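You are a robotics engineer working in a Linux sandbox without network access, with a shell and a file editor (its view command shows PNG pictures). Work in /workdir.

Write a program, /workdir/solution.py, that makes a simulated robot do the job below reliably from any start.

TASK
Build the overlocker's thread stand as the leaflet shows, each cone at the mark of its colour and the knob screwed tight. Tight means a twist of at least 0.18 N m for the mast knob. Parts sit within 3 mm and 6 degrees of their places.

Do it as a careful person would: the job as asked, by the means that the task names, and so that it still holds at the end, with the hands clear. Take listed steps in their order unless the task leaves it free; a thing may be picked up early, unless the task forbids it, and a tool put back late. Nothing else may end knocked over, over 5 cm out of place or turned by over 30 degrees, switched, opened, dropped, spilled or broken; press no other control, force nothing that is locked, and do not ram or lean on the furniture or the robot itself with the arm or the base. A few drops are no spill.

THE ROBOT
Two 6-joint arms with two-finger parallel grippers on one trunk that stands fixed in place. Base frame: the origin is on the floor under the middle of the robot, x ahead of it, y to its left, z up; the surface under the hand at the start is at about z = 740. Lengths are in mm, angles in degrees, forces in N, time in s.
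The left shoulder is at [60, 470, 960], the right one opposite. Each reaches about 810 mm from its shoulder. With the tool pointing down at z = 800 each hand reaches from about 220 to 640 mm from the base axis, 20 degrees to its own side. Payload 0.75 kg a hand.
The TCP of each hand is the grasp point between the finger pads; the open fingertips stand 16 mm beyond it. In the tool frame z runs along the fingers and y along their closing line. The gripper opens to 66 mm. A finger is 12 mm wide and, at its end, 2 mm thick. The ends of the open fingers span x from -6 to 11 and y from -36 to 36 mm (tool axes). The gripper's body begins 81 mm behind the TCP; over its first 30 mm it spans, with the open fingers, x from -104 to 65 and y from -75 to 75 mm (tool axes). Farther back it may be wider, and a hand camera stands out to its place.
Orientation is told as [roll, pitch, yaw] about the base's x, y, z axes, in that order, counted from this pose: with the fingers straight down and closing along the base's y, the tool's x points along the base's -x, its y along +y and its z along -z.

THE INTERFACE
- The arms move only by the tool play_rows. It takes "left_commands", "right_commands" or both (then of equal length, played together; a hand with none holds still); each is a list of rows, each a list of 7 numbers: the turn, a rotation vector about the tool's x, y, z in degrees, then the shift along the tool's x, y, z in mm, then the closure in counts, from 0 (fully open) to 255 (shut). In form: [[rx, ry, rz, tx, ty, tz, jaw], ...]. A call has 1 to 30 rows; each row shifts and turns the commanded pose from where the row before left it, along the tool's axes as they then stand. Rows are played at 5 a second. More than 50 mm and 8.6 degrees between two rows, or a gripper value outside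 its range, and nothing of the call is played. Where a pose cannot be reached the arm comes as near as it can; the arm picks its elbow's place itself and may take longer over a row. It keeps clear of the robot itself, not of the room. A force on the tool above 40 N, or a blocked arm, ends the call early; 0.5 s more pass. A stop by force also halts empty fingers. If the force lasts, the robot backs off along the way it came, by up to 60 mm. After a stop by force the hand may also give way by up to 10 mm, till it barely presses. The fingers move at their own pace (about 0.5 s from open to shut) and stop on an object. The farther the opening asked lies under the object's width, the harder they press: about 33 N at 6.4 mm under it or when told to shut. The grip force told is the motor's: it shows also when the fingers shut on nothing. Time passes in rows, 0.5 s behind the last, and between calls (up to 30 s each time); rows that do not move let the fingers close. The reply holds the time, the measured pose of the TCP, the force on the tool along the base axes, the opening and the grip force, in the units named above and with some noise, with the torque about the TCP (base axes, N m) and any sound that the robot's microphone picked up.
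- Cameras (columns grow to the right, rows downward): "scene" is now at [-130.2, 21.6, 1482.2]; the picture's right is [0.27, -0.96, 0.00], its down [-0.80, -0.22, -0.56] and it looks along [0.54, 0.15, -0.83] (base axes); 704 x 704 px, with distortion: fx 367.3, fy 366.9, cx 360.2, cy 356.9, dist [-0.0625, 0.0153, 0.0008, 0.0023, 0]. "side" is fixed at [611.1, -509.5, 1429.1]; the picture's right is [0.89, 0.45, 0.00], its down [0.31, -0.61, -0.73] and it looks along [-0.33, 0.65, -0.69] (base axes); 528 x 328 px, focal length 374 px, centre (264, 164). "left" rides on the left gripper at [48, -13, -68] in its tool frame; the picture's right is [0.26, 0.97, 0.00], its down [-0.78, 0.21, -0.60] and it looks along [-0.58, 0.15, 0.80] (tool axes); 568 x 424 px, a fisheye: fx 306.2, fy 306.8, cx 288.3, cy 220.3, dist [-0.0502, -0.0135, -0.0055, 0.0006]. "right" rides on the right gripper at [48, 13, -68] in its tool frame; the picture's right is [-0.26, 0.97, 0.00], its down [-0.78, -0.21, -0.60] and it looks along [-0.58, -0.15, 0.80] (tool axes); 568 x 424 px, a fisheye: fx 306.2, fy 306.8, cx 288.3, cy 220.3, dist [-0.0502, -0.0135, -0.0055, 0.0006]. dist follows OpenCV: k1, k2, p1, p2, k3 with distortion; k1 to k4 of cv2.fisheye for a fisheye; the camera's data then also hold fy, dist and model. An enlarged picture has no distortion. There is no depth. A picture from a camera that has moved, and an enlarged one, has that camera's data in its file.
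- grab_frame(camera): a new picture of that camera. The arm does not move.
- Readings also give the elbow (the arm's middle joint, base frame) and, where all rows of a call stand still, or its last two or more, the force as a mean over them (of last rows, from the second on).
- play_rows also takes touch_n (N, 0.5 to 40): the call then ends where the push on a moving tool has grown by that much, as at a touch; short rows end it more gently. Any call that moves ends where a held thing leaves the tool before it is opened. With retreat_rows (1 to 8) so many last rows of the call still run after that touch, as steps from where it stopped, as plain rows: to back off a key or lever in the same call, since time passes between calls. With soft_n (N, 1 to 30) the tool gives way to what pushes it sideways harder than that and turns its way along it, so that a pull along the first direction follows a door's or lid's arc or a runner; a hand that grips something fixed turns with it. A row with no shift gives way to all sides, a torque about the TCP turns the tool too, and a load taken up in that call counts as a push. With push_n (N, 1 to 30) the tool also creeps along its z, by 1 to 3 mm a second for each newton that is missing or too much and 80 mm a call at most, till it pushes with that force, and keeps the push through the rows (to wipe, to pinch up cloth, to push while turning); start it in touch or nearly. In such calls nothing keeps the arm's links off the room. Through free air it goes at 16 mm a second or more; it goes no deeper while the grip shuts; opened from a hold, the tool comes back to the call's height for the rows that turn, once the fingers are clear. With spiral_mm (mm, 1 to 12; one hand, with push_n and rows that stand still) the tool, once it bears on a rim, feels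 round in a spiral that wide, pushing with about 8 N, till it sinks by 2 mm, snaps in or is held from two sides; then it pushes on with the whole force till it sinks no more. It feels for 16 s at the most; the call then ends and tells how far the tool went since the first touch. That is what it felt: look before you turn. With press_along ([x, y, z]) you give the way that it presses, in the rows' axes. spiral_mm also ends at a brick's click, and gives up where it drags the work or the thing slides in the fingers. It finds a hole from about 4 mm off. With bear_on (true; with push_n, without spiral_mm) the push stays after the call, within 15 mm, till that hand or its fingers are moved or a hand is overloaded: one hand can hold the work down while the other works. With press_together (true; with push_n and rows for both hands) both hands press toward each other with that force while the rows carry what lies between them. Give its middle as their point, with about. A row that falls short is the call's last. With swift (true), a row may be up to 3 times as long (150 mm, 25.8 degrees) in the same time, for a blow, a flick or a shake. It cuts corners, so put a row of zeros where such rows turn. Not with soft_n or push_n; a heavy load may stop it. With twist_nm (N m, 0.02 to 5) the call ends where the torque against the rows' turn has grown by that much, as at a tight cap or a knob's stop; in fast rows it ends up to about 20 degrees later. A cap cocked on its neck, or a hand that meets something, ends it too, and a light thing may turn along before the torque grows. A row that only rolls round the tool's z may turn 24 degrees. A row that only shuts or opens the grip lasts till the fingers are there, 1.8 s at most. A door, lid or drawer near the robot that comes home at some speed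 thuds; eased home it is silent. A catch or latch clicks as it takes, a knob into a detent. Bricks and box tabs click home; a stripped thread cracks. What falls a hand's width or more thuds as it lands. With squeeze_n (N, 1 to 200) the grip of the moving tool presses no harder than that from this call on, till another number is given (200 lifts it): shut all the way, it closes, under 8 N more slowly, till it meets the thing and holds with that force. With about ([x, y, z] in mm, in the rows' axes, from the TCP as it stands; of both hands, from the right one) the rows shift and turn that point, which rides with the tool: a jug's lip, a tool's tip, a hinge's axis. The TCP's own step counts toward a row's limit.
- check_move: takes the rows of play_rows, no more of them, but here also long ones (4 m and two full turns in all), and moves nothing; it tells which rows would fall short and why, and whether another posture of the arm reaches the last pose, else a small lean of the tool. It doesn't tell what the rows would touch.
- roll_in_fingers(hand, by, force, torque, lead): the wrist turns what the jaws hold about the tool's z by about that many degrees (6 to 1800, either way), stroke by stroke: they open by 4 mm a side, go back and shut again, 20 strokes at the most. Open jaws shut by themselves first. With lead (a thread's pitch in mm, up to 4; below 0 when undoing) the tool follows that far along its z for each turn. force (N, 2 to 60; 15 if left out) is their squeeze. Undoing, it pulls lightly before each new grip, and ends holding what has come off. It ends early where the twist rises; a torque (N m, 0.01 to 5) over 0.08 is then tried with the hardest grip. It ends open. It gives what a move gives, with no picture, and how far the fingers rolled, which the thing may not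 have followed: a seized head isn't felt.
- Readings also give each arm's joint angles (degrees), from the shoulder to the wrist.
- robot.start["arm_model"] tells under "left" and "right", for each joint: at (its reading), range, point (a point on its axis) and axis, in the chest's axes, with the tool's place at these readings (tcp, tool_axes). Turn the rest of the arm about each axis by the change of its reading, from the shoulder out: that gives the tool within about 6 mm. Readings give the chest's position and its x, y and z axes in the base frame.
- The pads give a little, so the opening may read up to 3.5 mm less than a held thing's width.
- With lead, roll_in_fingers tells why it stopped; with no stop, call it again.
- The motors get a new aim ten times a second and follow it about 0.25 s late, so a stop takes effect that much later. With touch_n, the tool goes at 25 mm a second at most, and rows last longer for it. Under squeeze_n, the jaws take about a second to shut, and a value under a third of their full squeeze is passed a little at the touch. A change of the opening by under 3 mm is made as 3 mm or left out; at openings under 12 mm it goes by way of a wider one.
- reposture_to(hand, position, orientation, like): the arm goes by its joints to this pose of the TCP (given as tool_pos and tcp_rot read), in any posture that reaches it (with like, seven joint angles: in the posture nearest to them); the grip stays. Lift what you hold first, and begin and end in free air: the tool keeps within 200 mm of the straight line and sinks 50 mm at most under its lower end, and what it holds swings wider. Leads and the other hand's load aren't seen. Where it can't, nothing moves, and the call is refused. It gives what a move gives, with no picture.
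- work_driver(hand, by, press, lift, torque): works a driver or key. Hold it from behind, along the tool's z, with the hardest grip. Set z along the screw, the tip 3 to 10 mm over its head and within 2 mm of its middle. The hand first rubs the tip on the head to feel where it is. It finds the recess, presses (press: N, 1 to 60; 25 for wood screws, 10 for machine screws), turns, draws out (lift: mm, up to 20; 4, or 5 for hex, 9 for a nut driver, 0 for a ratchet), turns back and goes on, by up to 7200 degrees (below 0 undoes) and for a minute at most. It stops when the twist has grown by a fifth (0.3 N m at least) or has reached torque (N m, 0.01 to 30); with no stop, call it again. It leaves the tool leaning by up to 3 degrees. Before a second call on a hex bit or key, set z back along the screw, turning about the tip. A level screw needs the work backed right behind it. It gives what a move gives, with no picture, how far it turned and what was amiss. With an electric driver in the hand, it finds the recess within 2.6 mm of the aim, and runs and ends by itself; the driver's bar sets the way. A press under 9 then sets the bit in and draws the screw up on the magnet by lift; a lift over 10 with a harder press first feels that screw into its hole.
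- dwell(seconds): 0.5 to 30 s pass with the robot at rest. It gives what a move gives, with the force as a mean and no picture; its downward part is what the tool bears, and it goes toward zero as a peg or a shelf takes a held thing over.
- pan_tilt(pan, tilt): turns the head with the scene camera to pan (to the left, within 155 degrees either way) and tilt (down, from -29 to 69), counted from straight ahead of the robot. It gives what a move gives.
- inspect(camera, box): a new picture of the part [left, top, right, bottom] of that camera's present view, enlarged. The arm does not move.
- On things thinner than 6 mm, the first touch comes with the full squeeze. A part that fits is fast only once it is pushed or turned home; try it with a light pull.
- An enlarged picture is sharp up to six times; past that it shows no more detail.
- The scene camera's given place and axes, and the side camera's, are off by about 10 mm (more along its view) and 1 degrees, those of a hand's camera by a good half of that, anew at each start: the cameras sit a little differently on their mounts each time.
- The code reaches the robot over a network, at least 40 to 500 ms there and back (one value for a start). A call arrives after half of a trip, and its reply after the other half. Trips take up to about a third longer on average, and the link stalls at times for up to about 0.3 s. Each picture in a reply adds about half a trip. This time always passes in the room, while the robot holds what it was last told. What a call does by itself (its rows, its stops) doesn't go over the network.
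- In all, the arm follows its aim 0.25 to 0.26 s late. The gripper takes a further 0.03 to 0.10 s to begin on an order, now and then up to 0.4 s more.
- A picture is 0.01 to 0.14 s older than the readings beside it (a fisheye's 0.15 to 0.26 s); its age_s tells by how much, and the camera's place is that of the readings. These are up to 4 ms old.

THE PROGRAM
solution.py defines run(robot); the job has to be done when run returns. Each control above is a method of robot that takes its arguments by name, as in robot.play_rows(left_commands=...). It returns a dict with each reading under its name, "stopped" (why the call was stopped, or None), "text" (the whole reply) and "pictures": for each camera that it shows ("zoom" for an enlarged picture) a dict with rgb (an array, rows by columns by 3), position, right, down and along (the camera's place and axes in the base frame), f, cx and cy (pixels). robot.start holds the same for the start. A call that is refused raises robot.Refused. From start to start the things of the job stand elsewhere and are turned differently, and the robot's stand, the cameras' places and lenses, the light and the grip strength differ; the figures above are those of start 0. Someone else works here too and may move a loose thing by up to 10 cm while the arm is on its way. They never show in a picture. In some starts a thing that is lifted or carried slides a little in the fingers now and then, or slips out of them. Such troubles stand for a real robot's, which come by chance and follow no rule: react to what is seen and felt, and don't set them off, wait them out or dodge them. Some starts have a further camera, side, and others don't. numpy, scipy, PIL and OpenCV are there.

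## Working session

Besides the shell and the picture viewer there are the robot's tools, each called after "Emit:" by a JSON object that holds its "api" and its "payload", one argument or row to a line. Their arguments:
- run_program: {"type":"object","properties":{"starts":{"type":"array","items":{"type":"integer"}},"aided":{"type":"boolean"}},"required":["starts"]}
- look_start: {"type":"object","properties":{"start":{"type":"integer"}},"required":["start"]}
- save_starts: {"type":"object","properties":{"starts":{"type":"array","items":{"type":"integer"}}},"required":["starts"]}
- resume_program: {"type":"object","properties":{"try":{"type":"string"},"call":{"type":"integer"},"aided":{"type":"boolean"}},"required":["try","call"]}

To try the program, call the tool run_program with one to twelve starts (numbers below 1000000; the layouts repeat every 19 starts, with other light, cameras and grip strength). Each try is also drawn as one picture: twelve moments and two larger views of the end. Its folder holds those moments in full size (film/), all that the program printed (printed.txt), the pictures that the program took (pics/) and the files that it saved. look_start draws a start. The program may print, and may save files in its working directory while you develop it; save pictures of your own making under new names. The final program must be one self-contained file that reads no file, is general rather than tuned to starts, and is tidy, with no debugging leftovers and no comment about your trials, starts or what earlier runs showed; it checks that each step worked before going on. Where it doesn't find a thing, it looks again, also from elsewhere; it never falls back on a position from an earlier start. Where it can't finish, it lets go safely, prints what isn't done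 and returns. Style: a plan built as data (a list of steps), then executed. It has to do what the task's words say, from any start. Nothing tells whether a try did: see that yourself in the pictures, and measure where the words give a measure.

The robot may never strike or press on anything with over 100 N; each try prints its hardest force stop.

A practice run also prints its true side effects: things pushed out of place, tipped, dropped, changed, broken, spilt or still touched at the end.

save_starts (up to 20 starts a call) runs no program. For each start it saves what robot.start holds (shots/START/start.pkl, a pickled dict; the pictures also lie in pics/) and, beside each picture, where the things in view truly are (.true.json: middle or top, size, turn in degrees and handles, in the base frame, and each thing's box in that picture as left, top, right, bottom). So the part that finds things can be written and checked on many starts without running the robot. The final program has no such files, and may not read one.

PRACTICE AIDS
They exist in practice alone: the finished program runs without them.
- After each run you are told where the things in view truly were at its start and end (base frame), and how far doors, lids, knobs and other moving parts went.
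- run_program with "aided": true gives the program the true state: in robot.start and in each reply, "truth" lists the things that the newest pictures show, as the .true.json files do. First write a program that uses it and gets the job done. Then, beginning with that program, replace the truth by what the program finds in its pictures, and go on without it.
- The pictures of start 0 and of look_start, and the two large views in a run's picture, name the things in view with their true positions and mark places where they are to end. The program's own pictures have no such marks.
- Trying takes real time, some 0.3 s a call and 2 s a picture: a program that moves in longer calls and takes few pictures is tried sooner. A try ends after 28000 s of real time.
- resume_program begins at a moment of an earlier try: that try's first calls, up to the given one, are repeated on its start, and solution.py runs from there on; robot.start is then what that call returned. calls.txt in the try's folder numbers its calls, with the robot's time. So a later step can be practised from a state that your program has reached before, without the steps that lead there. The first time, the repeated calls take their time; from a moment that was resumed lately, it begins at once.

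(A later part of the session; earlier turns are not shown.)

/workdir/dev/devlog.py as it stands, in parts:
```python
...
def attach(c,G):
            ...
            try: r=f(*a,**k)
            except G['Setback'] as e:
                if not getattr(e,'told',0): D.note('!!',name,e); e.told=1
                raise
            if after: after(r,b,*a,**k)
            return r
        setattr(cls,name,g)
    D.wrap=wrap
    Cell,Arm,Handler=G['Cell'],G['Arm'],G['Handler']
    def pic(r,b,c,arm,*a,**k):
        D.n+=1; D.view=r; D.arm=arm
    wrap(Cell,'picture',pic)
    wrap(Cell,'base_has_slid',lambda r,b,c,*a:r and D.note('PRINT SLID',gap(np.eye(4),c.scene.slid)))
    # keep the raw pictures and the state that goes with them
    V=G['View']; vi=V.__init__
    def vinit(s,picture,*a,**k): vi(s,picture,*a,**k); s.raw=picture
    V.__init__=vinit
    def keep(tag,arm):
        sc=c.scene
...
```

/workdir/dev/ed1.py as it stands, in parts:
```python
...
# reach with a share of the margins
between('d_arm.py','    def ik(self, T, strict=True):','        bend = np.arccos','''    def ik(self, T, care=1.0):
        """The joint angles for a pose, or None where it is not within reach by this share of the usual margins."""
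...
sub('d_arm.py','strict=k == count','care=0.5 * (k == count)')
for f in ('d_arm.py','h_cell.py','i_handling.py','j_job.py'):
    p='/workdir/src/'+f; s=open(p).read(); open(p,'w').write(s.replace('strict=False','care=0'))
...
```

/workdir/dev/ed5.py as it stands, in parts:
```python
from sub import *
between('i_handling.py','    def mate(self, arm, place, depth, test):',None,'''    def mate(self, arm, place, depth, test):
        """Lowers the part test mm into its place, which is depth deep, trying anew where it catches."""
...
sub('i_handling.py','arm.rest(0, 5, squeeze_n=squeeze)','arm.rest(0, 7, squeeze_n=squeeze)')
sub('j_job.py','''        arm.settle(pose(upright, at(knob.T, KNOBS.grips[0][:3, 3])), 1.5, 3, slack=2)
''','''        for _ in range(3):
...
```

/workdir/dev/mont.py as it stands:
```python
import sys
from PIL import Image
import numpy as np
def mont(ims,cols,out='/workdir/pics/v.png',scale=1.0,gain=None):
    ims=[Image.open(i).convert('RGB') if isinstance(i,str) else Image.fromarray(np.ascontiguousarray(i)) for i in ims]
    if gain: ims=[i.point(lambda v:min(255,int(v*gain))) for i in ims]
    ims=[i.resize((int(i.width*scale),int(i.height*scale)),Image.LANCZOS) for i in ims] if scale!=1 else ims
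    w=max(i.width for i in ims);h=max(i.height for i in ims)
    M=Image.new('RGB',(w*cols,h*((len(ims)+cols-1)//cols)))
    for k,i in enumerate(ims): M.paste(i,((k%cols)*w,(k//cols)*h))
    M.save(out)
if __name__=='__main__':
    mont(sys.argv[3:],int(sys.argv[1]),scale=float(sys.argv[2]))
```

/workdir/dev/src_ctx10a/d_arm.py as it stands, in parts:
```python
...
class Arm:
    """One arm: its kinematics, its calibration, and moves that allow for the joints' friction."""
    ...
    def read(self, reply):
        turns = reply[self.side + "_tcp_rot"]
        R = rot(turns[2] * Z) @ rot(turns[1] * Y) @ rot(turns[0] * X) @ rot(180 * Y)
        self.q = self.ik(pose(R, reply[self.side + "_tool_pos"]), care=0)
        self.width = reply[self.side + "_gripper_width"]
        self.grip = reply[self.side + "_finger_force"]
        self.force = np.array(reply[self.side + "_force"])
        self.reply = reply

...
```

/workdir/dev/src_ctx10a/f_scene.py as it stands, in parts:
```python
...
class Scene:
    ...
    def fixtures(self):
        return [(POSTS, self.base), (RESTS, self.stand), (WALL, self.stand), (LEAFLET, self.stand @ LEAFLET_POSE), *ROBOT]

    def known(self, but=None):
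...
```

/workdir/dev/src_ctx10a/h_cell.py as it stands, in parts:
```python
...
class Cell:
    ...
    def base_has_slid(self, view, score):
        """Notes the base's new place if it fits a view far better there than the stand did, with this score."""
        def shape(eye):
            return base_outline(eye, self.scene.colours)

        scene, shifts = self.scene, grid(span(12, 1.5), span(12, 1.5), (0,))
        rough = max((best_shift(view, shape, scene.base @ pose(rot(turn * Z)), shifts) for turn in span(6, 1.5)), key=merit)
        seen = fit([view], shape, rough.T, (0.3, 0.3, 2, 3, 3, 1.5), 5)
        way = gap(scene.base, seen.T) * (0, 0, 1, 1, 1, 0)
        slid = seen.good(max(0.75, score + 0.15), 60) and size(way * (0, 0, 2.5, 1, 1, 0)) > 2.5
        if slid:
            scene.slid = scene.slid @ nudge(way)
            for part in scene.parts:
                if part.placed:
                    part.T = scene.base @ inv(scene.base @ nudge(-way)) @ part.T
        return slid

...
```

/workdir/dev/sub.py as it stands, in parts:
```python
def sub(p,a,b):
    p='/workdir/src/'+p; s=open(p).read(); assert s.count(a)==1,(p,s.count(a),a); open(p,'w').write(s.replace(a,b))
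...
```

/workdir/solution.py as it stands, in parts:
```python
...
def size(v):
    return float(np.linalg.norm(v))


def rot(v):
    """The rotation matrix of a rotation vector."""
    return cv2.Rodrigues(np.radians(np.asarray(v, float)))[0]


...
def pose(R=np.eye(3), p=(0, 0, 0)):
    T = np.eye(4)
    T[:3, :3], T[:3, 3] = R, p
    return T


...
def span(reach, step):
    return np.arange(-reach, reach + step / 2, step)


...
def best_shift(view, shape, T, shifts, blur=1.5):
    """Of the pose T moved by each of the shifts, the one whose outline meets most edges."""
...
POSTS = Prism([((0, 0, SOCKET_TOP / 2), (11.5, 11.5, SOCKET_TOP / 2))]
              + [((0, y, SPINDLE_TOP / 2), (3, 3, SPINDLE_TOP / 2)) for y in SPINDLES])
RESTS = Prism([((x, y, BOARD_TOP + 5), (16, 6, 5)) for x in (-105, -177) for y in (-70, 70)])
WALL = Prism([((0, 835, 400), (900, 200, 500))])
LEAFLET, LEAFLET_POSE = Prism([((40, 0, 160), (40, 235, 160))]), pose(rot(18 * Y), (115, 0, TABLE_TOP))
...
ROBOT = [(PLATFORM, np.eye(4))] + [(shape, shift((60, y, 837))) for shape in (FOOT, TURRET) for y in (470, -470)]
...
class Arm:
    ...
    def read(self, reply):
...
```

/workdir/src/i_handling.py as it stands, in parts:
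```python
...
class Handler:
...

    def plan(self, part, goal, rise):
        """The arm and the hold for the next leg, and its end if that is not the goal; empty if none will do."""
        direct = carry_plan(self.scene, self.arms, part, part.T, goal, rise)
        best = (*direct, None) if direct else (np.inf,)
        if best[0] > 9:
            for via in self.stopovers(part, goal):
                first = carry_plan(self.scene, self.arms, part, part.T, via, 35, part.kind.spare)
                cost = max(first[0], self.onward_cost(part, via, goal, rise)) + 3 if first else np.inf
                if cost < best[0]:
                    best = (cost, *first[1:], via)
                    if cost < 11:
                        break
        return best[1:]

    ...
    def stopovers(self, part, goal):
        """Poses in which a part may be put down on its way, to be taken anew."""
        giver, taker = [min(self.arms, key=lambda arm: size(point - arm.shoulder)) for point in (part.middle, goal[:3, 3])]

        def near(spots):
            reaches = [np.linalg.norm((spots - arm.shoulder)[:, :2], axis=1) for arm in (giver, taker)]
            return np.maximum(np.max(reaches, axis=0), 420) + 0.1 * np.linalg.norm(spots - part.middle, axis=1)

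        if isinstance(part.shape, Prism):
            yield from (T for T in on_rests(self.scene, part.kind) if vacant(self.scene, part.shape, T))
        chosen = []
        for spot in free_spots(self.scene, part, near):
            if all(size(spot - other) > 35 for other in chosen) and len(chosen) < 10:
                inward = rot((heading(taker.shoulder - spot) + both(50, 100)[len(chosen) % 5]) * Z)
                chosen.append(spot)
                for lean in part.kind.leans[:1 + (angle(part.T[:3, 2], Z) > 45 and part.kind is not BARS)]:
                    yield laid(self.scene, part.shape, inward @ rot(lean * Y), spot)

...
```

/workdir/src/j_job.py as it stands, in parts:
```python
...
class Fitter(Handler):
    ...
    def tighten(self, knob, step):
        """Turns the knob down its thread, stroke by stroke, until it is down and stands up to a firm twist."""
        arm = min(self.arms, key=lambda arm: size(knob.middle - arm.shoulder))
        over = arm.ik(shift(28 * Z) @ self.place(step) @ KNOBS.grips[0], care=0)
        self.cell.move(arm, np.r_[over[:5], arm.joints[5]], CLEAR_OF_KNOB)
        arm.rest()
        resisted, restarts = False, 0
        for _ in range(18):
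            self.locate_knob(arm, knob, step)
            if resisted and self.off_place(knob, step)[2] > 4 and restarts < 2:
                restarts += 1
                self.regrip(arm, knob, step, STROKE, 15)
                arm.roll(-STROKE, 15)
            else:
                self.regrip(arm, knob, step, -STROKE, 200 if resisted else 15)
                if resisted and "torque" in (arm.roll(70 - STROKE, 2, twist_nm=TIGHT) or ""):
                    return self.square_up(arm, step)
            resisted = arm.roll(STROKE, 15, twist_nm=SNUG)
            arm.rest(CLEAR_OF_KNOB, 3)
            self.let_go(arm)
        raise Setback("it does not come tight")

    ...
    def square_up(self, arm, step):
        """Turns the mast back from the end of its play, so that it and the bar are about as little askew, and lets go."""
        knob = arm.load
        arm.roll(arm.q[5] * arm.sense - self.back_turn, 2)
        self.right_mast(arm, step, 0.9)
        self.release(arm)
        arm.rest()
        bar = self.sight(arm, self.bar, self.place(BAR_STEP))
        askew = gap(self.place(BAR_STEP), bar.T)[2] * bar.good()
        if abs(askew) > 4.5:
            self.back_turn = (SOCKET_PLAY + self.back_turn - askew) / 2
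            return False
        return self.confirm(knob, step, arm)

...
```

```bash
cd /workdir/dev; python3 - <<'E'
from sub import *
sub('f_scene.py','''        return [(POSTS, self.base), (RESTS, self.stand), (WALL, self.stand), (LEAFLET, self.stand @ LEAFLET_POSE), *ROBOT]
''','''        leaflet = (LEAFLET, self.stand @ LEAFLET_POSE)
        return [(POSTS, self.base), (RESTS, self.stand), (WALL, self.stand), leaflet, *ROBOT]
''')
sub('h_cell.py','''        rough = max((best_shift(view, shape, scene.base @ pose(rot(turn * Z)), shifts) for turn in span(6, 1.5)), key=merit)
''','''        starts = [scene.base @ pose(rot(turn * Z)) for turn in span(6, 1.5)]
        rough = max((best_shift(view, shape, start, shifts) for start in starts), key=merit)
''')
sub('i_handling.py','''        giver, taker = [min(self.arms, key=lambda arm: size(point - arm.shoulder)) for point in (part.middle, goal[:3, 3])]
''','''        giver, taker = self.nearest_arm(part.middle), self.nearest_arm(goal[:3, 3])
''')
sub('i_handling.py','''    def plan(self, part, goal, rise):
''','''    def nearest_arm(self, point):
        return min(self.arms, key=lambda arm: size(point - arm.shoulder))

    def plan(self, part, goal, rise):
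''')
sub('j_job.py','''        arm = min(self.arms, key=lambda arm: size(knob.middle - arm.shoulder))
''','''        arm = self.nearest_arm(knob.middle)
''')
sub('j_job.py','''        """Turns the mast back from the end of its play, so that it and the bar are about as little askew, and lets go."""
''','''        """Turns the mast back from the end of its play, so that it and the bar are little askew, and lets go."""
''')
E
python3 build.py; awk 'length>120{print FILENAME": "FNR": "length}' ../src/*.py; python3 -c "
import ast,builtins,sys
src=open('/workdir/solution.py').read(); t=ast.parse(src)
import importlib.util
sp=importlib.util.spec_from_file_location('s','/workdir/solution.py'); m=importlib.util.module_from_spec(sp); sys.modules['s']=m; sp.loader.exec_module(m)
names={n.id for n in ast.walk(t) if isinstance(n,ast.Name) and isinstance(n.ctx,ast.Load)}
stored={n.id for n in ast.walk(t) if isinstance(n,ast.Name) and isinstance(n.ctx,ast.Store)}|{a.arg for a in ast.walk(t) if isinstance(a,ast.arg)}|{n.name for n in ast.walk(t) if isinstance(n,(ast.FunctionDef,ast.ClassDef,ast.ExceptHandler))}
print('undefined',names-stored-set(vars(m))-set(dir(builtins)))
attrs={n.attr for n in ast.walk(t) if isinstance(n,ast.Attribute) and isinstance(n.ctx,ast.Load)}
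print('unused defs',[n.name for n in ast.walk(t) if isinstance(n,ast.FunctionDef) and n.name not in names|attrs and not n.name.startswith('__')])
print('unused globals',[k for k in vars(m) if k not in names and not k.startswith('__')])
print('unused attrs',{n.attr for n in ast.walk(t) if isinstance(n,ast.Attribute) and isinstance(n.ctx,ast.Store)}-attrs)
"; wc ../solution.py
```

```text
undefined set()
unused defs ['run']
unused globals ['run']
unused attrs {'force'}
 2112 12530 98702 ../solution.py
```

```bash
cd /workdir/dev; grep -n "arm\.grip\b\|self\.grip\b\|\.force\b" ../src/*.py; python3 - <<'E'
from sub import *
sub('d_arm.py','''        self.grip = reply[self.side + "_finger_force"]
        self.force = np.array(reply[self.side + "_force"])
''','')
p='/workdir/dev/devlog.py'; s=open(p).read()
s=s.replace("    Cell,Arm,Handler=G['Cell'],G['Arm'],G['Handler']\n","    Cell,Arm,Handler=G['Cell'],G['Arm'],G['Handler']\n    Arm.force=property(lambda a:np.array(a.reply[a.side+'_force'])); Arm.grip=property(lambda a:a.reply[a.side+'_finger_force'])\n")
open(p,'w').write(s)
E
python3 build.py; python3 -c "import lib"; rm -rf src_ctx11a; cp -r ../src src_ctx11a; cp ../solution.py sol_v2.py; tail -22 ../solution.py
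```

```text
../src/d_arm.py:47:        self.grip = reply[self.side + "_finger_force"]
../src/d_arm.py:48:        self.force = np.array(reply[self.side + "_force"])
                    self.release(arm)
            with suppress(Setback):
                self.back_off(arm)
                self.cell.park(arm)


def run(robot):
    cell = Cell(robot)
    try:
        cell.prepare(STOCK)
    except Setback as setback:
        print(f"Nothing is built: {setback}.")
        return
    fitter, plan = Fitter(cell), plan_for(cell.scene.colours)
    try:
        while plan:
            fitter.perform(plan[0])
            plan.pop(0)
        print("The thread stand is built and its knob is tight.")
    except Setback as setback:
        print(f"Stopped: {setback}. Not fitted: {', '.join(step.kind.name for step in plan)}.")
    fitter.clear_hands()
```

Emit:
{"api": "run_program", "payload": {
  "starts": [1012,1013,1014,1015,1016,1017,1018,1019,1020,1021,1022,1023]
}}

```text
start 1012: the program ran to its end; ended at 970 s after 547 calls; force stops 0; side effects: none; picture: runs/035_start1012/film.png
truly, at the start (base frame, mm): foam pad middle [462.0, -30.0, 753.0], turned -90.0 degrees; centring insert middle [287.0, -200.0, 765.0], turned -38.0 degrees; yellow overlock cone middle [457.0, 416.0, 801.0], turned 76.0 degrees; foam pad middle [463.0, -180.0, 753.0], turned -15.0 degrees; centring insert middle [283.0, -31.0, 769.0], turned 104.0 degrees; green overlock cone middle [361.0, 563.0, 801.0], turned 163.0 degrees; foam pad middle [367.0, -48.0, 753.0], turned 54.0 degrees; centring insert middle [217.0, -10.0, 769.0], turned -90.0 degrees; red overlock cone middle [473.0, 545.0, 801.0], turned -15.0 degrees; foam pad middle [368.0, -180.0, 753.0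], turned 76.0 degrees; centring insert middle [250.0, -97.0, 769.0], turned -168.0 degrees; blue overlock cone middle [347.0, 445.0, 801.0], turned -90.0 degrees; square mast middle [302.0, 204.0, 765.0], turned 178.0 degrees; thread guide bar middle [230.0, 205.0, 765.0], turned -90.0 degrees; mast knob middle [285.0, 470.0, 759.0], turned -12.0 degrees; thread stand board middle [342.0, 205.0, 749.0], turned -90.0 degrees
truly, at the end (base frame, mm): foam pad middle [406.0, 253.0, 767.0], turned 45.0 degrees; centring insert middle [407.0, 81.0, 792.0], turned 110.0 degrees; yellow overlock cone middle [407.0, 328.0, 824.0], turned 107.0 degrees; foam pad middle [407.0, 82.0, 767.0], turned -74.0 degrees; centring insert middle [407.0, 253.0, 792.0], turned 149.0 degrees; green overlock cone middle [407.0, 252.0, 824.0], turned 85.0 degrees; foam pad middle [406.0, 328.0, 767.0], turned 152.0 degrees; centring insert middle [407.0, 327.0, 792.0], turned -105.0 degrees; red overlock cone middle [407.0, 156.0, 824.0], turned -75.0 degrees; foam pad middle [407.0, 157.0, 767.0], turned 134.0 degrees; centring insert middle [407.0, 156.0, 792.0], turned 162.0 degrees; blue overlock cone middle [407.0, 81.0, 824.0], turned -149.0 degrees; square mast middle [407.0, 205.0, 869.0], turned 0.0 degrees; thread guide bar middle [193.0, 206.0, 755.0], turned -90.0 degrees; mast knob middle [285.0, 470.0, 759.0], turned -12.0 degrees; thread stand base middle [407.0, 205.0, 791.0], turned -90.0 degrees
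centring insert: the fingers did not get to the centring insert
guide bar: the left arm was stopped
guide bar: there is no way to carry it
guide bar: there is no way to carry it
guide bar: there is no way to carry it
guide bar: there is no way to carry it
guide bar: there is no way to carry it
guide bar: there is no way to carry it
guide bar: there is no way to carry it
guide bar: there is no way to carry it
guide bar: there is no way to carry it
Stopped: the guide bar could not be fitted. Not fitted: guide bar, knob.

start 1013: the program ran to its end; ended at 888 s after 583 calls; force stops 0; side effects: none; picture: runs/035_start1013/film.png
truly, at the start (base frame, mm): foam pad middle [462.0, 70.0, 753.0], turned -90.0 degrees; centring insert middle [304.0, 141.0, 769.0], turned 14.0 degrees; yellow overlock cone middle [442.0, 545.0, 801.0], turned -90.0 degrees; foam pad middle [510.0, -22.0, 751.0], turned -136.0 degrees; centring insert middle [306.0, 40.0, 769.0], turned 177.0 degrees; green overlock cone middle [400.0, 684.0, 801.0], turned 148.0 degrees; foam pad middle [375.0, 70.0, 753.0], turned -90.0 degrees; centring insert middle [303.0, -64.0, 769.0], turned 56.0 degrees; red overlock cone middle [593.0, 655.0, 764.0], turned 108.0 degrees; foam pad middle [409.0, -28.0, 753.0], turned -157.0 degrees; centring insert middle [217.0, 5.0, 769.0], turned -90.0 degrees; blue overlock cone middle [367.0, 591.0, 801.0], turned 79.0 degrees; square mast middle [302.0, 304.0, 765.0], turned 177.0 degrees; thread guide bar middle [230.0, 305.0, 765.0], turned -90.0 degrees; mast knob middle [279.0, 476.0, 759.0], turned 51.0 degrees; thread stand base middle [407.0, 305.0, 791.0], turned -90.0 degrees
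truly, at the end (base frame, mm): foam pad middle [408.0, 353.0, 767.0], turned 135.0 degrees; centring insert middle [407.0, 428.0, 792.0], turned 75.0 degrees; yellow overlock cone middle [407.0, 428.0, 824.0], turned -45.0 degrees; foam pad middle [407.0, 182.0, 767.0], turned -15.0 degrees; centring insert middle [407.0, 257.0, 792.0], turned 176.0 degrees; green overlock cone middle [406.0, 352.0, 824.0], turned 59.0 degrees; foam pad middle [407.0, 427.0, 767.0], turned -30.0 degrees; centring insert middle [406.0, 182.0, 792.0], turned 84.0 degrees; red overlock cone middle [406.0, 257.0, 824.0], turned 136.0 degrees; foam pad middle [407.0, 256.0, 767.0], turned -35.0 degrees; centring insert middle [407.0, 352.0, 792.0], turned -155.0 degrees; blue overlock cone middle [406.0, 181.0, 824.0], turned 3.0 degrees; square mast middle [407.0, 305.0, 869.0], turned 2.0 degrees; thread guide bar middle [407.0, 305.0, 959.0], turned -94.0 degrees; mast knob middle [407.0, 305.0, 975.0], turned -94.0 degrees; thread stand base middle [407.0, 305.0, 791.0], turned -90.0 degrees
truly, parts that move: white sample box left lid wing turns from 90 (shut) to 0 (open) degrees: 0 at the start, 0 to 0 on the way, 0 at the end
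mast: the left arm was stopped on its way
The thread stand is built and its knob is tight.

start 1014: the program ran to its end; ended at 871 s after 552 calls; force stops 0; side effects: none; picture: runs/035_start1014/film.png
truly, at the start (base frame, mm): foam pad middle [458.0, -65.0, 753.0], turned 19.0 degrees; centring insert middle [305.0, -128.0, 769.0], turned 119.0 degrees; yellow overlock cone middle [384.0, 390.0, 801.0], turned 115.0 degrees; foam pad middle [508.0, -193.0, 752.0], turned 40.0 degrees; centring insert middle [294.0, -234.0, 769.0], turned 124.0 degrees; green overlock cone middle [291.0, 529.0, 801.0], turned 91.0 degrees; foam pad middle [375.0, -80.0, 753.0], turned -90.0 degrees; centring insert middle [278.0, -25.0, 769.0], turned 170.0 degrees; red overlock cone middle [465.0, 527.0, 801.0], turned 170.0 degrees; foam pad middle [375.0, -170.0, 753.0], turned -90.0 degrees; centring insert middle [374.0, -252.0, 765.0], turned -36.0 degrees; blue overlock cone middle [283.0, 361.0, 801.0], turned -151.0 degrees; square mast middle [302.0, 154.0, 765.0], turned 178.0 degrees; thread guide bar middle [230.0, 155.0, 765.0], turned -90.0 degrees; mast knob middle [258.0, 458.0, 759.0], turned 30.0 degrees; thread stand base middle [407.0, 155.0, 791.0], turned -90.0 degrees
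truly, at the end (base frame, mm): foam pad middle [406.0, 203.0, 767.0], turned 169.0 degrees; centring insert middle [405.0, 204.0, 792.0], turned 103.0 degrees; yellow overlock cone middle [405.0, 278.0, 824.0], turned 99.0 degrees; foam pad middle [407.0, 33.0, 767.0], turned 36.0 degrees; centring insert middle [407.0, 108.0, 792.0], turned -71.0 degrees; green overlock cone middle [406.0, 203.0, 824.0], turned 31.0 degrees; foam pad middle [405.0, 278.0, 767.0], turned 91.0 degrees; centring insert middle [405.0, 278.0, 792.0], turned -171.0 degrees; red overlock cone middle [406.0, 107.0, 824.0], turned 114.0 degrees; foam pad middle [406.0, 106.0, 767.0], turned 151.0 degrees; centring insert middle [407.0, 32.0, 792.0], turned 107.0 degrees; blue overlock cone middle [408.0, 33.0, 824.0], turned -107.0 degrees; square mast middle [406.0, 155.0, 869.0], turned 2.0 degrees; thread guide bar middle [406.0, 155.0, 959.0], turned -92.0 degrees; mast knob middle [406.0, 155.0, 975.0], turned -42.0 degrees; ribbon reel middle [567.0, -560.0, 749.0], turned -75.0 degrees
The thread stand is built and its knob is tight.

start 1015: the program ran to its end; ended at 904 s after 632 calls; force stops 0; side effects: none; picture: runs/035_start1015/film.png
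truly, at the start (base frame, mm): foam pad middle [307.0, -148.0, 751.0], turned -81.0 degrees; centring insert middle [308.0, 24.0, 769.0], turned -46.0 degrees; yellow overlock cone middle [476.0, 466.0, 801.0], turned 75.0 degrees; foam pad middle [509.0, -137.0, 753.0], turned 138.0 degrees; centring insert middle [318.0, -70.0, 769.0], turned 119.0 degrees; green overlock cone middle [337.0, 638.0, 801.0], turned 168.0 degrees; foam pad middle [425.0, -39.0, 753.0], turned 180.0 degrees; centring insert middle [358.0, 105.0, 769.0], turned 119.0 degrees; red overlock cone middle [573.0, 732.0, 763.0], turned -15.0 degrees; foam pad middle [406.0, -114.0, 753.0], turned 171.0 degrees; centring insert middle [492.0, 28.0, 769.0], turned -105.0 degrees; blue overlock cone middle [390.0, 548.0, 801.0], turned 67.0 degrees; square mast middle [352.0, 254.0, 765.0], turned 176.0 degrees; thread guide bar middle [280.0, 255.0, 765.0], turned -90.0 degrees; mast knob middle [310.0, 503.0, 759.0], turned -57.0 degrees; thread stand board middle [392.0, 255.0, 749.0], turned -90.0 degrees
truly, at the end (base frame, mm): foam pad middle [457.0, 303.0, 767.0], turned 118.0 degrees; centring insert middle [457.0, 303.0, 792.0], turned -45.0 degrees; yellow overlock cone middle [456.0, 377.0, 824.0], turned 75.0 degrees; foam pad middle [457.0, 132.0, 767.0], turned 76.0 degrees; centring insert middle [457.0, 207.0, 792.0], turned 120.0 degrees; green overlock cone middle [457.0, 303.0, 824.0], turned 94.0 degrees; foam pad middle [457.0, 378.0, 767.0], turned -45.0 degrees; centring insert middle [458.0, 378.0, 792.0], turned -164.0 degrees; red overlock cone middle [457.0, 208.0, 824.0], turned -59.0 degrees; foam pad middle [457.0, 206.0, 767.0], turned 114.0 degrees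; centring insert middle [457.0, 132.0, 792.0], turned -150.0 degrees; blue overlock cone middle [458.0, 132.0, 824.0], turned -8.0 degrees; square mast middle [457.0, 255.0, 869.0], turned 4.0 degrees; thread guide bar middle [457.0, 255.0, 959.0], turned -92.0 degrees; mast knob middle [457.0, 255.0, 975.0], turned 173.0 degrees; thread stand board middle [392.0, 255.0, 749.0], turned -90.0 degrees
truly, parts that move: white sample box left lid wing turns from 90 (shut) to 0 (open) degrees: 0 at the start, 0 to 0 on the way, 0 at the end
The thread stand is built and its knob is tight.

start 1016: the program ran to its end; ended at 1619 s after 1184 calls; force stops 1, the hardest at 40 N; side effects: none; picture: runs/035_start1016/film.png
truly, at the start (base frame, mm): foam pad middle [392.0, -13.0, 753.0], turned -67.0 degrees; centring insert middle [386.0, -223.0, 769.0], turned -84.0 degrees; yellow overlock cone middle [542.0, 395.0, 801.0], turned -90.0 degrees; foam pad middle [507.0, -155.0, 753.0], turned 100.0 degrees; centring insert middle [492.0, -254.0, 765.0], turned 104.0 degrees; green overlock cone middle [510.0, 637.0, 763.0], turned -8.0 degrees; foam pad middle [475.0, -80.0, 753.0], turned -90.0 degrees; centring insert middle [317.0, -60.0, 769.0], turned -90.0 degrees; red overlock cone middle [591.0, 498.0, 801.0], turned 19.0 degrees; foam pad middle [580.0, -249.0, 750.0], turned -12.0 degrees; centring insert middle [376.0, -154.0, 769.0], turned -170.0 degrees; blue overlock cone middle [443.0, 462.0, 801.0], turned 104.0 degrees; square mast middle [402.0, 154.0, 765.0], turned 177.0 degrees; thread guide bar middle [330.0, 155.0, 765.0], turned -90.0 degrees; mast knob middle [395.0, 332.0, 759.0], turned 139.0 degrees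; thread stand board middle [442.0, 155.0, 749.0], turned -90.0 degrees
truly, at the end (base frame, mm): foam pad middle [508.0, 278.0, 767.0], turned 155.0 degrees; centring insert middle [508.0, 107.0, 792.0], turned 20.0 degrees; yellow overlock cone middle [508.0, 278.0, 824.0], turned -150.0 degrees; foam pad middle [508.0, 107.0, 767.0], turned -79.0 degrees; centring insert middle [507.0, 32.0, 792.0], turned -122.0 degrees; green overlock cone middle [507.0, 201.0, 824.0], turned -45.0 degrees; foam pad middle [508.0, 202.0, 767.0], turned 31.0 degrees; centring insert middle [507.0, 278.0, 792.0], turned 0.0 degrees; red overlock cone middle [509.0, 106.0, 824.0], turned -26.0 degrees; foam pad middle [508.0, 32.0, 767.0], turned -55.0 degrees; centring insert middle [507.0, 202.0, 792.0], turned -19.0 degrees; blue overlock cone middle [507.0, 31.0, 824.0], turned -150.0 degrees; square mast middle [508.0, 155.0, 869.0], turned 0.0 degrees; thread guide bar middle [508.0, 155.0, 959.0], turned 85.0 degrees; mast knob middle [508.0, 155.0, 975.0], turned -2.0 degrees; thread stand board middle [442.0, 155.0, 749.0], turned -90.0 degrees
centring insert: the fingers did not get to the centring insert
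mast: the mast does not go in
mast: the mast does not go in
mast: the mast does not go in
knob: it is not on its stud
knob: it is not to be found
knob: it is not to be found
knob: it is not to be found
knob: it is not to be found
knob: it is not to be found
knob: it is not to be found
knob: it is not to be found
knob: it is not to be found
Stopped: the knob could not be fitted. Not fitted: knob.

start 1017: the program ran to its end; ended at 1174 s after 633 calls; force stops 0; side effects: none; picture: runs/035_start1017/film.png
truly, at the start (base frame, mm): foam pad middle [505.0, -193.0, 753.0], turned 80.0 degrees; centring insert middle [285.0, -263.0, 769.0], turned -35.0 degrees; yellow overlock cone middle [479.0, 334.0, 801.0], turned 1.0 degrees; foam pad middle [505.0, -271.0, 753.0], turned 86.0 degrees; centring insert middle [292.0, -195.0, 769.0], turned -90.0 degrees; green overlock cone middle [392.0, 452.0, 801.0], turned -150.0 degrees; foam pad middle [387.0, -125.0, 753.0], turned 175.0 degrees; centring insert middle [252.0, -90.0, 769.0], turned -90.0 degrees; red overlock cone middle [588.0, 466.0, 764.0], turned -29.0 degrees; foam pad middle [407.0, -206.0, 753.0], turned 20.0 degrees; centring insert middle [217.0, -195.0, 769.0], turned -90.0 degrees; blue overlock cone middle [357.0, 365.0, 801.0], turned 87.0 degrees; square mast middle [302.0, 104.0, 765.0], turned 176.0 degrees; thread guide bar middle [230.0, 105.0, 765.0], turned -90.0 degrees; mast knob middle [302.0, 246.0, 759.0], turned 179.0 degrees; thread stand board middle [342.0, 105.0, 749.0], turned -90.0 degrees
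truly, at the end (base frame, mm): foam pad middle [407.0, 57.0, 767.0], turned 33.0 degrees; centring insert middle [407.0, -18.0, 792.0], turned 101.0 degrees; yellow overlock cone middle [407.0, 229.0, 824.0], turned 15.0 degrees; foam pad middle [406.0, -18.0, 767.0], turned 144.0 degrees; centring insert middle [407.0, 58.0, 792.0], turned 29.0 degrees; green overlock cone middle [406.0, 154.0, 824.0], turned 121.0 degrees; foam pad middle [407.0, 228.0, 767.0], turned -2.0 degrees; centring insert middle [407.0, 229.0, 792.0], turned -60.0 degrees; red overlock cone middle [406.0, 57.0, 824.0], turned 34.0 degrees; foam pad middle [407.0, 153.0, 767.0], turned -69.0 degrees; centring insert middle [407.0, 153.0, 792.0], turned 43.0 degrees; blue overlock cone middle [406.0, -18.0, 824.0], turned -19.0 degrees; square mast middle [407.0, 105.0, 869.0], turned 3.0 degrees; thread guide bar middle [407.0, 105.0, 959.0], turned -93.0 degrees; mast knob middle [407.0, 105.0, 975.0], turned 127.0 degrees; ribbon reel middle [567.0, -610.0, 749.0], turned -75.0 degrees
The thread stand is built and its knob is tight.

start 1018: the program ran to its end; ended at 1035 s after 548 calls; force stops 0; side effects: none; picture: runs/035_start1018/film.png
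truly, at the start (base frame, mm): foam pad middle [473.0, 42.0, 753.0], turned 28.0 degrees; centring insert middle [299.0, 138.0, 769.0], turned 162.0 degrees; yellow overlock cone middle [372.0, 514.0, 801.0], turned -94.0 degrees; foam pad middle [467.0, -88.0, 753.0], turned 117.0 degrees; centring insert middle [390.0, -6.0, 769.0], turned 61.0 degrees; green overlock cone middle [295.0, 683.0, 801.0], turned -71.0 degrees; foam pad middle [303.0, 11.0, 753.0], turned 152.0 degrees; centring insert middle [217.0, 90.0, 769.0], turned -90.0 degrees; red overlock cone middle [391.0, 618.0, 801.0], turned 71.0 degrees; foam pad middle [360.0, -83.0, 753.0], turned 70.0 degrees; centring insert middle [217.0, 5.0, 769.0], turned -90.0 degrees; blue overlock cone middle [278.0, 588.0, 801.0], turned 174.0 degrees; square mast middle [302.0, 304.0, 765.0], turned 178.0 degrees; thread guide bar middle [230.0, 305.0, 765.0], turned -90.0 degrees; mast knob middle [260.0, 478.0, 759.0], turned -39.0 degrees; thread stand base middle [407.0, 305.0, 791.0], turned -90.0 degrees
truly, at the end (base frame, mm): foam pad middle [407.0, 353.0, 767.0], turned 120.0 degrees; centring insert middle [407.0, 428.0, 792.0], turned -138.0 degrees; yellow overlock cone middle [406.0, 429.0, 824.0], turned -153.0 degrees; foam pad middle [407.0, 182.0, 767.0], turned 9.0 degrees; centring insert middle [406.0, 182.0, 792.0], turned 75.0 degrees; green overlock cone middle [408.0, 353.0, 824.0], turned -162.0 degrees; foam pad middle [407.0, 428.0, 767.0], turned 105.0 degrees; centring insert middle [407.0, 353.0, 792.0], turned -151.0 degrees; red overlock cone middle [406.0, 257.0, 824.0], turned 25.0 degrees; foam pad middle [407.0, 257.0, 767.0], turned -96.0 degrees; centring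 insert middle [407.0, 257.0, 792.0], turned -154.0 degrees; blue overlock cone middle [406.0, 182.0, 824.0], turned 83.0 degrees; square mast middle [407.0, 305.0, 869.0], turned 3.0 degrees; thread guide bar middle [407.0, 305.0, 959.0], turned -92.0 degrees; mast knob middle [407.0, 305.0, 975.0], turned -114.0 degrees; thread stand base middle [407.0, 305.0, 791.0], turned -90.0 degrees
truly, parts that move: white sample box left lid wing turns from 90 (shut) to 0 (open) degrees: 0 at the start, 0 to 0 on the way, 0 at the end
The thread stand is built and its knob is tight.

start 1019: the program ran to its end; ended at 1021 s after 651 calls; force stops 0; side effects: none; picture: runs/035_start1019/film.png
truly, at the start (base frame, mm): foam pad middle [494.0, -59.0, 753.0], turned -75.0 degrees; centring insert middle [295.0, -87.0, 769.0], turned 148.0 degrees; yellow overlock cone middle [496.0, 509.0, 801.0], turned 75.0 degrees; foam pad middle [514.0, -151.0, 751.0], turned -179.0 degrees; centring insert middle [292.0, -172.0, 769.0], turned 165.0 degrees; green overlock cone middle [325.0, 677.0, 763.0], turned 30.0 degrees; foam pad middle [375.0, -30.0, 753.0], turned -90.0 degrees; centring insert middle [275.0, 12.0, 769.0], turned -11.0 degrees; red overlock cone middle [468.0, 686.0, 763.0], turned -170.0 degrees; foam pad middle [375.0, -120.0, 753.0], turned -90.0 degrees; centring insert middle [374.0, -202.0, 765.0], turned 98.0 degrees; blue overlock cone middle [307.0, 456.0, 801.0], turned -92.0 degrees; square mast middle [302.0, 204.0, 765.0], turned 175.0 degrees; thread guide bar middle [230.0, 205.0, 765.0], turned -90.0 degrees; mast knob middle [241.0, 450.0, 759.0], turned 96.0 degrees; thread stand base middle [407.0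, 205.0, 791.0], turned -90.0 degrees
truly, at the end (base frame, mm): foam pad middle [407.0, 157.0, 767.0], turned -150.0 degrees; centring insert middle [407.0, 253.0, 792.0], turned 133.0 degrees; yellow overlock cone middle [408.0, 327.0, 824.0], turned 60.0 degrees; foam pad middle [407.0, 83.0, 767.0], turned -86.0 degrees; centring insert middle [407.0, 157.0, 792.0], turned 120.0 degrees; green overlock cone middle [407.0, 253.0, 824.0], turned -45.0 degrees; foam pad middle [408.0, 328.0, 767.0], turned -119.0 degrees; centring insert middle [408.0, 327.0, 792.0], turned 80.0 degrees; red overlock cone middle [407.0, 156.0, 824.0], turned 150.0 degrees; foam pad middle [408.0, 253.0, 767.0], turned 30.0 degrees; centring insert middle [407.0, 82.0, 792.0], turned -127.0 degrees; blue overlock cone middle [408.0, 82.0, 824.0], turned -152.0 degrees; square mast middle [407.0, 205.0, 869.0], turned 3.0 degrees; thread guide bar middle [407.0, 205.0, 959.0], turned -93.0 degrees; mast knob middle [407.0, 205.0, 975.0], turned 58.0 degrees; thread stand base middle [407.0, 205.0, 791.0], turned -90.0 degrees
foam pad: the fingers did not get to the foam pad
centring insert: the left arm was stopped
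The thread stand is built and its knob is tight.

start 1020: the program ran to its end; ended at 916 s after 534 calls; force stops 0; side effects: none; picture: runs/035_start1020/film.png
truly, at the start (base frame, mm): foam pad middle [560.0, 42.0, 751.0], turned -55.0 degrees; centring insert middle [311.0, -77.0, 769.0], turned 135.0 degrees; yellow overlock cone middle [495.0, 520.0, 801.0], turned 98.0 degrees; foam pad middle [539.0, -52.0, 753.0], turned 149.0 degrees; centring insert middle [342.0, 5.0, 769.0], turned -90.0 degrees; green overlock cone middle [375.0, 777.0, 763.0], turned -160.0 degrees; foam pad middle [425.0, 70.0, 753.0], turned -90.0 degrees; centring insert middle [267.0, 90.0, 769.0], turned -90.0 degrees; red overlock cone middle [472.0, 644.0, 801.0], turned 164.0 degrees; foam pad middle [430.0, -87.0, 753.0], turned 94.0 degrees; centring insert middle [267.0, 5.0, 769.0], turned -90.0 degrees; blue overlock cone middle [397.0, 545.0, 801.0], turned -90.0 degrees; square mast middle [352.0, 304.0, 765.0], turned 176.0 degrees; thread guide bar middle [280.0, 305.0, 765.0], turned -90.0 degrees; mast knob middle [306.0, 506.0, 759.0], turned 30.0 degrees; thread stand board middle [392.0, 305.0, 749.0], turned -90.0 degrees
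truly, at the end (base frame, mm): foam pad middle [457.0, 353.0, 767.0], turned 56.0 degrees; centring insert middle [457.0, 182.0, 792.0], turned 165.0 degrees; yellow overlock cone middle [457.0, 428.0, 824.0], turned 68.0 degrees; foam pad middle [458.0, 182.0, 767.0], turned -120.0 degrees; centring insert middle [458.0, 257.0, 792.0], turned -75.0 degrees; green overlock cone middle [458.0, 353.0, 824.0], turned 135.0 degrees; foam pad middle [458.0, 427.0, 767.0], turned 61.0 degrees; centring insert middle [457.0, 427.0, 792.0], turned -45.0 degrees; red overlock cone middle [458.0, 257.0, 824.0], turned 109.0 degrees; foam pad middle [458.0, 256.0, 767.0], turned 61.0 degrees; centring insert middle [458.0, 353.0, 792.0], turned -120.0 degrees; blue overlock cone middle [457.0, 182.0, 824.0], turned -165.0 degrees; square mast middle [457.0, 305.0, 869.0], turned 3.0 degrees; thread guide bar middle [457.0, 305.0, 959.0], turned -93.0 degrees; mast knob middle [457.0, 305.0, 975.0], turned -98.0 degrees; thread stand board middle [392.0, 305.0, 749.0], turned -90.0 degrees
truly, parts that move: white sample box left lid wing turns from 90 (shut) to 0 (open) degrees: 0 at the start, 0 to 0 on the way, 0 at the end
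The thread stand is built and its knob is tight.

start 1021: the program ran to its end; ended at 1233 s after 624 calls; force stops 0; side effects: none; picture: runs/035_start1021/film.png
truly, at the start (base frame, mm): foam pad middle [566.0, -111.0, 750.0], turned -89.0 degrees; centring insert middle [342.0, -60.0, 769.0], turned -90.0 degrees; yellow overlock cone middle [508.0, 374.0, 801.0], turned -141.0 degrees; foam pad middle [556.0, -189.0, 752.0], turned 103.0 degrees; centring insert middle [325.0, -144.0, 769.0], turned 8.0 degrees; green overlock cone middle [368.0, 523.0, 801.0], turned 17.0 degrees; foam pad middle [425.0, -80.0, 753.0], turned -90.0 degrees; centring insert middle [312.0, -252.0, 765.0], turned -7.0 degrees; red overlock cone middle [513.0, 639.0, 763.0], turned 171.0 degrees; foam pad middle [405.0, -216.0, 753.0], turned -153.0 degrees; centring insert middle [267.0, -145.0, 769.0], turned -90.0 degrees; blue overlock cone middle [381.0, 390.0, 801.0], turned 24.0 degrees; square mast middle [352.0, 154.0, 765.0], turned 176.0 degrees; thread guide bar middle [280.0, 155.0, 765.0], turned -90.0 degrees; mast knob middle [310.0, 329.0, 759.0], turned 17.0 degrees; thread stand base middle [457.0, 155.0, 791.0], turned -90.0 degrees
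truly, at the end (base frame, mm): foam pad middle [457.0, 107.0, 767.0], turned 47.0 degrees; centring insert middle [457.0, 278.0, 792.0], turned -60.0 degrees; yellow overlock cone middle [458.0, 278.0, 824.0], turned -110.0 degrees; foam pad middle [457.0, 32.0, 767.0], turned -166.0 degrees; centring insert middle [458.0, 107.0, 792.0], turned -51.0 degrees; green overlock cone middle [457.0, 204.0, 824.0], turned -54.0 degrees; foam pad middle [457.0, 278.0, 767.0], turned 46.0 degrees; centring insert middle [458.0, 32.0, 792.0], turned 171.0 degrees; red overlock cone middle [457.0, 106.0, 824.0], turned 122.0 degrees; foam pad middle [457.0, 203.0, 767.0], turned 90.0 degrees; centring insert middle [457.0, 204.0, 792.0], turned -105.0 degrees; blue overlock cone middle [458.0, 33.0, 824.0], turned 38.0 degrees; square mast middle [457.0, 155.0, 869.0], turned 3.0 degrees; thread guide bar middle [457.0, 155.0, 959.0], turned -93.0 degrees; mast knob middle [457.0, 155.0, 975.0], turned -37.0 degrees; thread stand board middle [392.0, 155.0, 749.0], turned -90.0 degrees
The thread stand is built and its knob is tight.

start 1022: the program ran to its end; ended at 953 s after 565 calls; force stops 0; side effects: none; picture: runs/035_start1022/film.png
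truly, at the start (base frame, mm): foam pad middle [435.0, -16.0, 753.0], turned 105.0 degrees; centring insert middle [290.0, -25.0, 769.0], turned -11.0 degrees; yellow overlock cone middle [460.0, 416.0, 801.0], turned -164.0 degrees; foam pad middle [464.0, -193.0, 751.0], turned -168.0 degrees; centring insert middle [272.0, -94.0, 769.0], turned -46.0 degrees; green overlock cone middle [389.0, 580.0, 801.0], turned -34.0 degrees; foam pad middle [294.0, 52.0, 753.0], turned 14.0 degrees; centring insert middle [217.0, -10.0, 769.0], turned -90.0 degrees; red overlock cone middle [493.0, 527.0, 801.0], turned 57.0 degrees; foam pad middle [477.0, -107.0, 753.0], turned -164.0 degrees; centring insert middle [291.0, -172.0, 769.0], turned 20.0 degrees; blue overlock cone middle [320.0, 457.0, 801.0], turned -110.0 degrees; square mast middle [302.0, 204.0, 765.0], turned 178.0 degrees; thread guide bar middle [230.0, 205.0, 765.0], turned -90.0 degrees; mast knob middle [285.0, 344.0, 759.0], turned 4.0 degrees; thread stand base middle [407.0, 205.0, 791.0], turned -90.0 degrees
truly, at the end (base frame, mm): foam pad middle [407.0, 252.0, 767.0], turned -58.0 degrees; centring insert middle [407.0, 253.0, 792.0], turned 17.0 degrees; yellow overlock cone middle [408.0, 328.0, 824.0], turned 136.0 degrees; foam pad middle [407.0, 82.0, 767.0], turned 14.0 degrees; centring insert middle [407.0, 157.0, 792.0], turned -44.0 degrees; green overlock cone middle [406.0, 252.0, 824.0], turned -109.0 degrees; foam pad middle [407.0, 327.0, 767.0], turned 19.0 degrees; centring insert middle [407.0, 327.0, 792.0], turned -106.0 degrees; red overlock cone middle [407.0, 157.0, 824.0], turned 0.0 degrees; foam pad middle [407.0, 157.0, 767.0], turned -134.0 degrees;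 centring insert middle [407.0, 81.0, 792.0], turned -174.0 degrees; blue overlock cone middle [406.0, 80.0, 824.0], turned -169.0 degrees; square mast middle [407.0, 205.0, 869.0], turned 3.0 degrees; thread guide bar middle [407.0, 205.0, 959.0], turned -92.0 degrees; mast knob middle [407.0, 205.0, 975.0], turned -49.0 degrees; ribbon reel middle [567.0, -510.0, 749.0], turned -75.0 degrees
The thread stand is built and its knob is tight.

start 1023: the program ran to its end; ended at 771 s after 522 calls; force stops 0; side effects: none; picture: runs/035_start1023/film.png
truly, at the start (base frame, mm): foam pad middle [293.0, 11.0, 753.0], turned -125.0 degrees; centring insert middle [298.0, -159.0, 769.0], turned 40.0 degrees; yellow overlock cone middle [464.0, 415.0, 801.0], turned -13.0 degrees; foam pad middle [506.0, -108.0, 752.0], turned 18.0 degrees; centring insert middle [395.0, -201.0, 765.0], turned -164.0 degrees; green overlock cone middle [266.0, 494.0, 801.0], turned -174.0 degrees; foam pad middle [353.0, -71.0, 753.0], turned -173.0 degrees; centring insert middle [217.0, -10.0, 769.0], turned -90.0 degrees; red overlock cone middle [379.0, 548.0, 801.0], turned -16.0 degrees; foam pad middle [450.0, -27.0, 753.0], turned 89.0 degrees; centring insert middle [217.0, -95.0, 769.0], turned -90.0 degrees; blue overlock cone middle [347.0, 445.0, 801.0], turned -90.0 degrees; square mast middle [302.0, 204.0, 765.0], turned 177.0 degrees; thread guide bar middle [230.0, 205.0, 765.0], turned -90.0 degrees; mast knob middle [247.0, 425.0, 759.0], turned -90.0 degrees; thread stand board middle [342.0, 205.0, 749.0], turned -90.0 degrees
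truly, at the end (base frame, mm): foam pad middle [407.0, 327.0, 767.0], turned 158.0 degrees; centring insert middle [407.0, 157.0, 792.0], turned -8.0 degrees; yellow overlock cone middle [407.0, 328.0, 824.0], turned -83.0 degrees; foam pad middle [407.0, 82.0, 767.0], turned 106.0 degrees; centring insert middle [407.0, 81.0, 792.0], turned -28.0 degrees; green overlock cone middle [407.0, 253.0, 824.0], turned 156.0 degrees; foam pad middle [408.0, 252.0, 767.0], turned -60.0 degrees; centring insert middle [407.0, 328.0, 792.0], turned -120.0 degrees; red overlock cone middle [406.0, 157.0, 824.0], turned -91.0 degrees; foam pad middle [408.0, 157.0, 767.0], turned -144.0 degrees; centring insert middle [407.0, 252.0, 792.0], turned 167.0 degrees; blue overlock cone middle [407.0, 81.0, 824.0], turned -136.0 degrees; square mast middle [407.0, 205.0, 869.0], turned 3.0 degrees; thread guide bar middle [407.0, 205.0, 959.0], turned -91.0 degrees; mast knob middle [407.0, 205.0, 975.0], turned 169.0 degrees; thread stand base middle [407.0, 205.0, 791.0], turned -90.0 degrees
The thread stand is built and its knob is tight.
```

```bash
cd /workdir/runs/035_start1012; ls pics | tail -30 | tr '\n' ' '; tail -45 calls.txt | cut -c1-260
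```

```text
523_left.json 523_left.png 526_left.json 526_left.png 542_left.json 542_left.png 545_left.json 545_left.png 551_left.json 551_left.png 554_left.json 554_left.png 557_left.json 557_left.png 560_left.json 560_left.png 565_left.json 565_left.png 570_left.json 570_left.png 575_left.json 575_left.png 581_left.json 581_left.png 586_left.json 586_left.png 591_left.json 591_left.png 596_left.json 596_left.png 503 897.3 s grab_frame
504 899.5 s play_rows
505 900.6 s play_rows
506 900.9 s grab_frame
507 907.4 s play_rows
508 908.4 s play_rows
509 908.8 s grab_frame
510 912.4 s play_rows
511 913.5 s play_rows
512 914.9 s play_rows
513 916.0 s play_rows
514 916.3 s grab_frame
515 919.8 s play_rows
516 920.9 s play_rows
517 922.4 s play_rows
518 923.4 s play_rows
519 923.8 s grab_frame
520 927.3 s play_rows
521 928.5 s play_rows
522 929.9 s play_rows
523 931.0 s play_rows
524 931.3 s grab_frame
525 934.9 s play_rows
526 936.0 s play_rows
527 937.4 s play_rows
528 938.5 s play_rows
529 938.8 s grab_frame
530 942.5 s play_rows
531 943.5 s play_rows
532 945.0 s play_rows
533 946.1 s play_rows
534 946.4 s grab_frame
535 950.0 s play_rows
536 951.1 s play_rows
537 952.6 s play_rows
538 953.7 s play_rows
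539 954.0 s grab_frame
540 957.7 s play_rows
541 958.7 s play_rows
542 960.2 s play_rows
543 961.3 s play_rows
544 961.6 s grab_frame
545 965.4 s play_rows
546 966.5 s play_rows
547 969.8 s play_rows
```

View /workdir/runs/035_start1012/film.png

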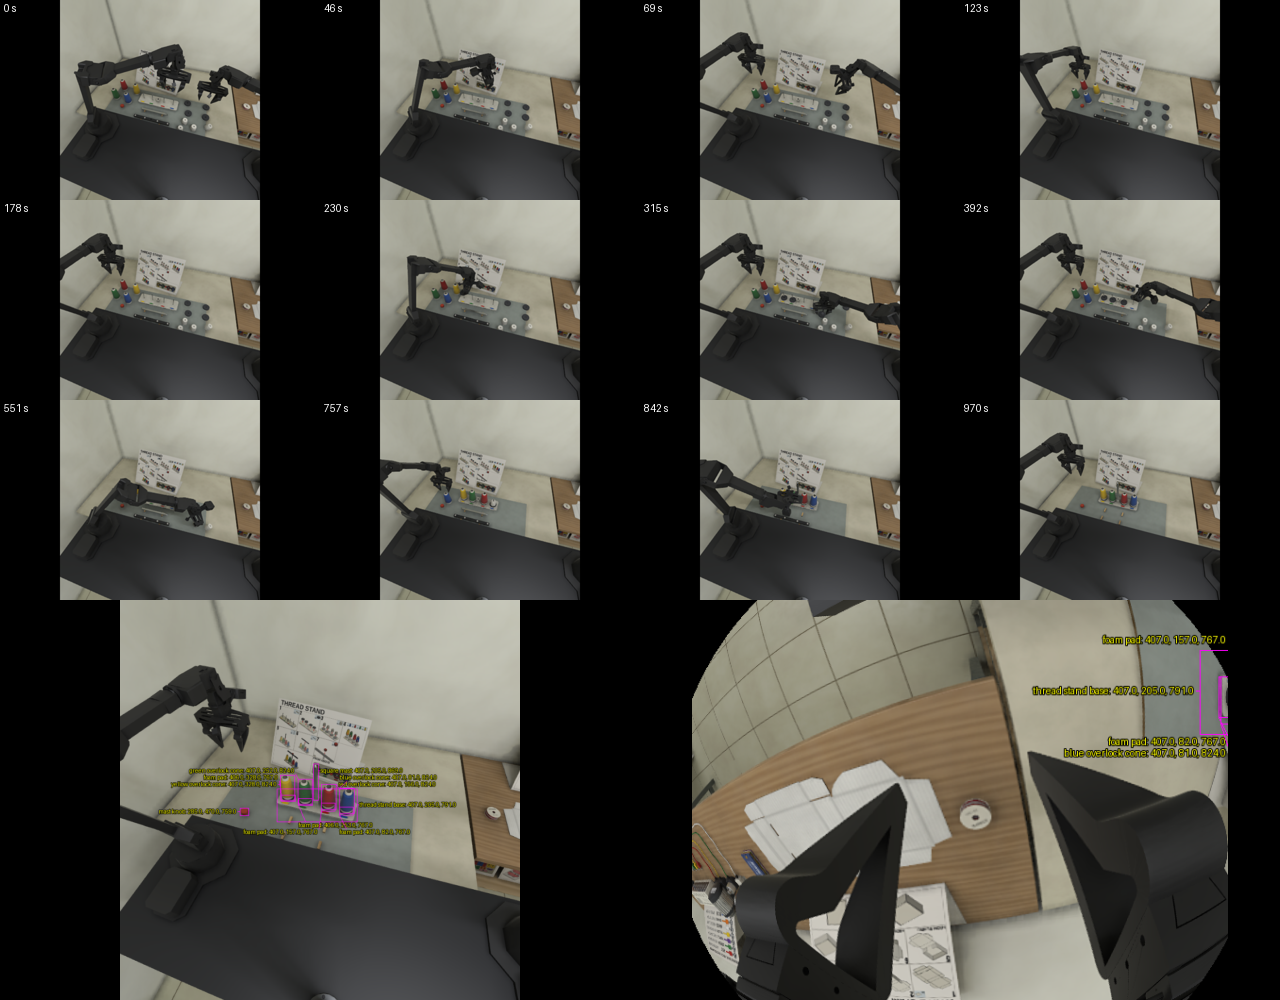

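```bash
cd /workdir/dev; sed -n 478,506p ../runs/035_start1012/calls.txt | tr '\n' ';'; ls ../runs/035_start1012/pics/*.png | tail -22 | xargs -n1 basename | tr '\n' ' '; P=../runs/035_start1012/pics; python3 mont.py 3 0.7 $(ls $P/*.png | tail -15 | head -9)
```

```text
478 852.9 s play_rows;479 854.2 s play_rows;480 855.5 s play_rows;481 857.1 s play_rows;482 859.4 s play_rows;483 861.8 s play_rows;484 862.9 s play_rows;485 864.5 s play_rows;486 866.2 s play_rows;487 867.7 s play_rows;488 868.7 s play_rows;489 869.8 s reposture_to;490 872.1 s play_rows;491 873.2 s play_rows;492 873.5 s grab_frame;493 881.6 s play_rows;494 882.7 s play_rows;495 883.0 s grab_frame;496 886.6 s play_rows;497 887.7 s play_rows;498 889.5 s play_rows;499 890.6 s play_rows;500 891.0 s grab_frame;501 895.9 s play_rows;502 897.0 s play_rows;503 897.3 s grab_frame;504 899.5 s play_rows;505 900.6 s play_rows;506 900.9 s grab_frame;481_left.png 487_left.png 494_left.png 498_left.png 504_left.png 509_left.png 515_left.png 523_left.png 526_left.png 542_left.png 545_left.png 551_left.png 554_left.png 557_left.png 560_left.png 565_left.png 570_left.png 575_left.png 581_left.png 586_left.png 591_left.png 596_left.png 
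```

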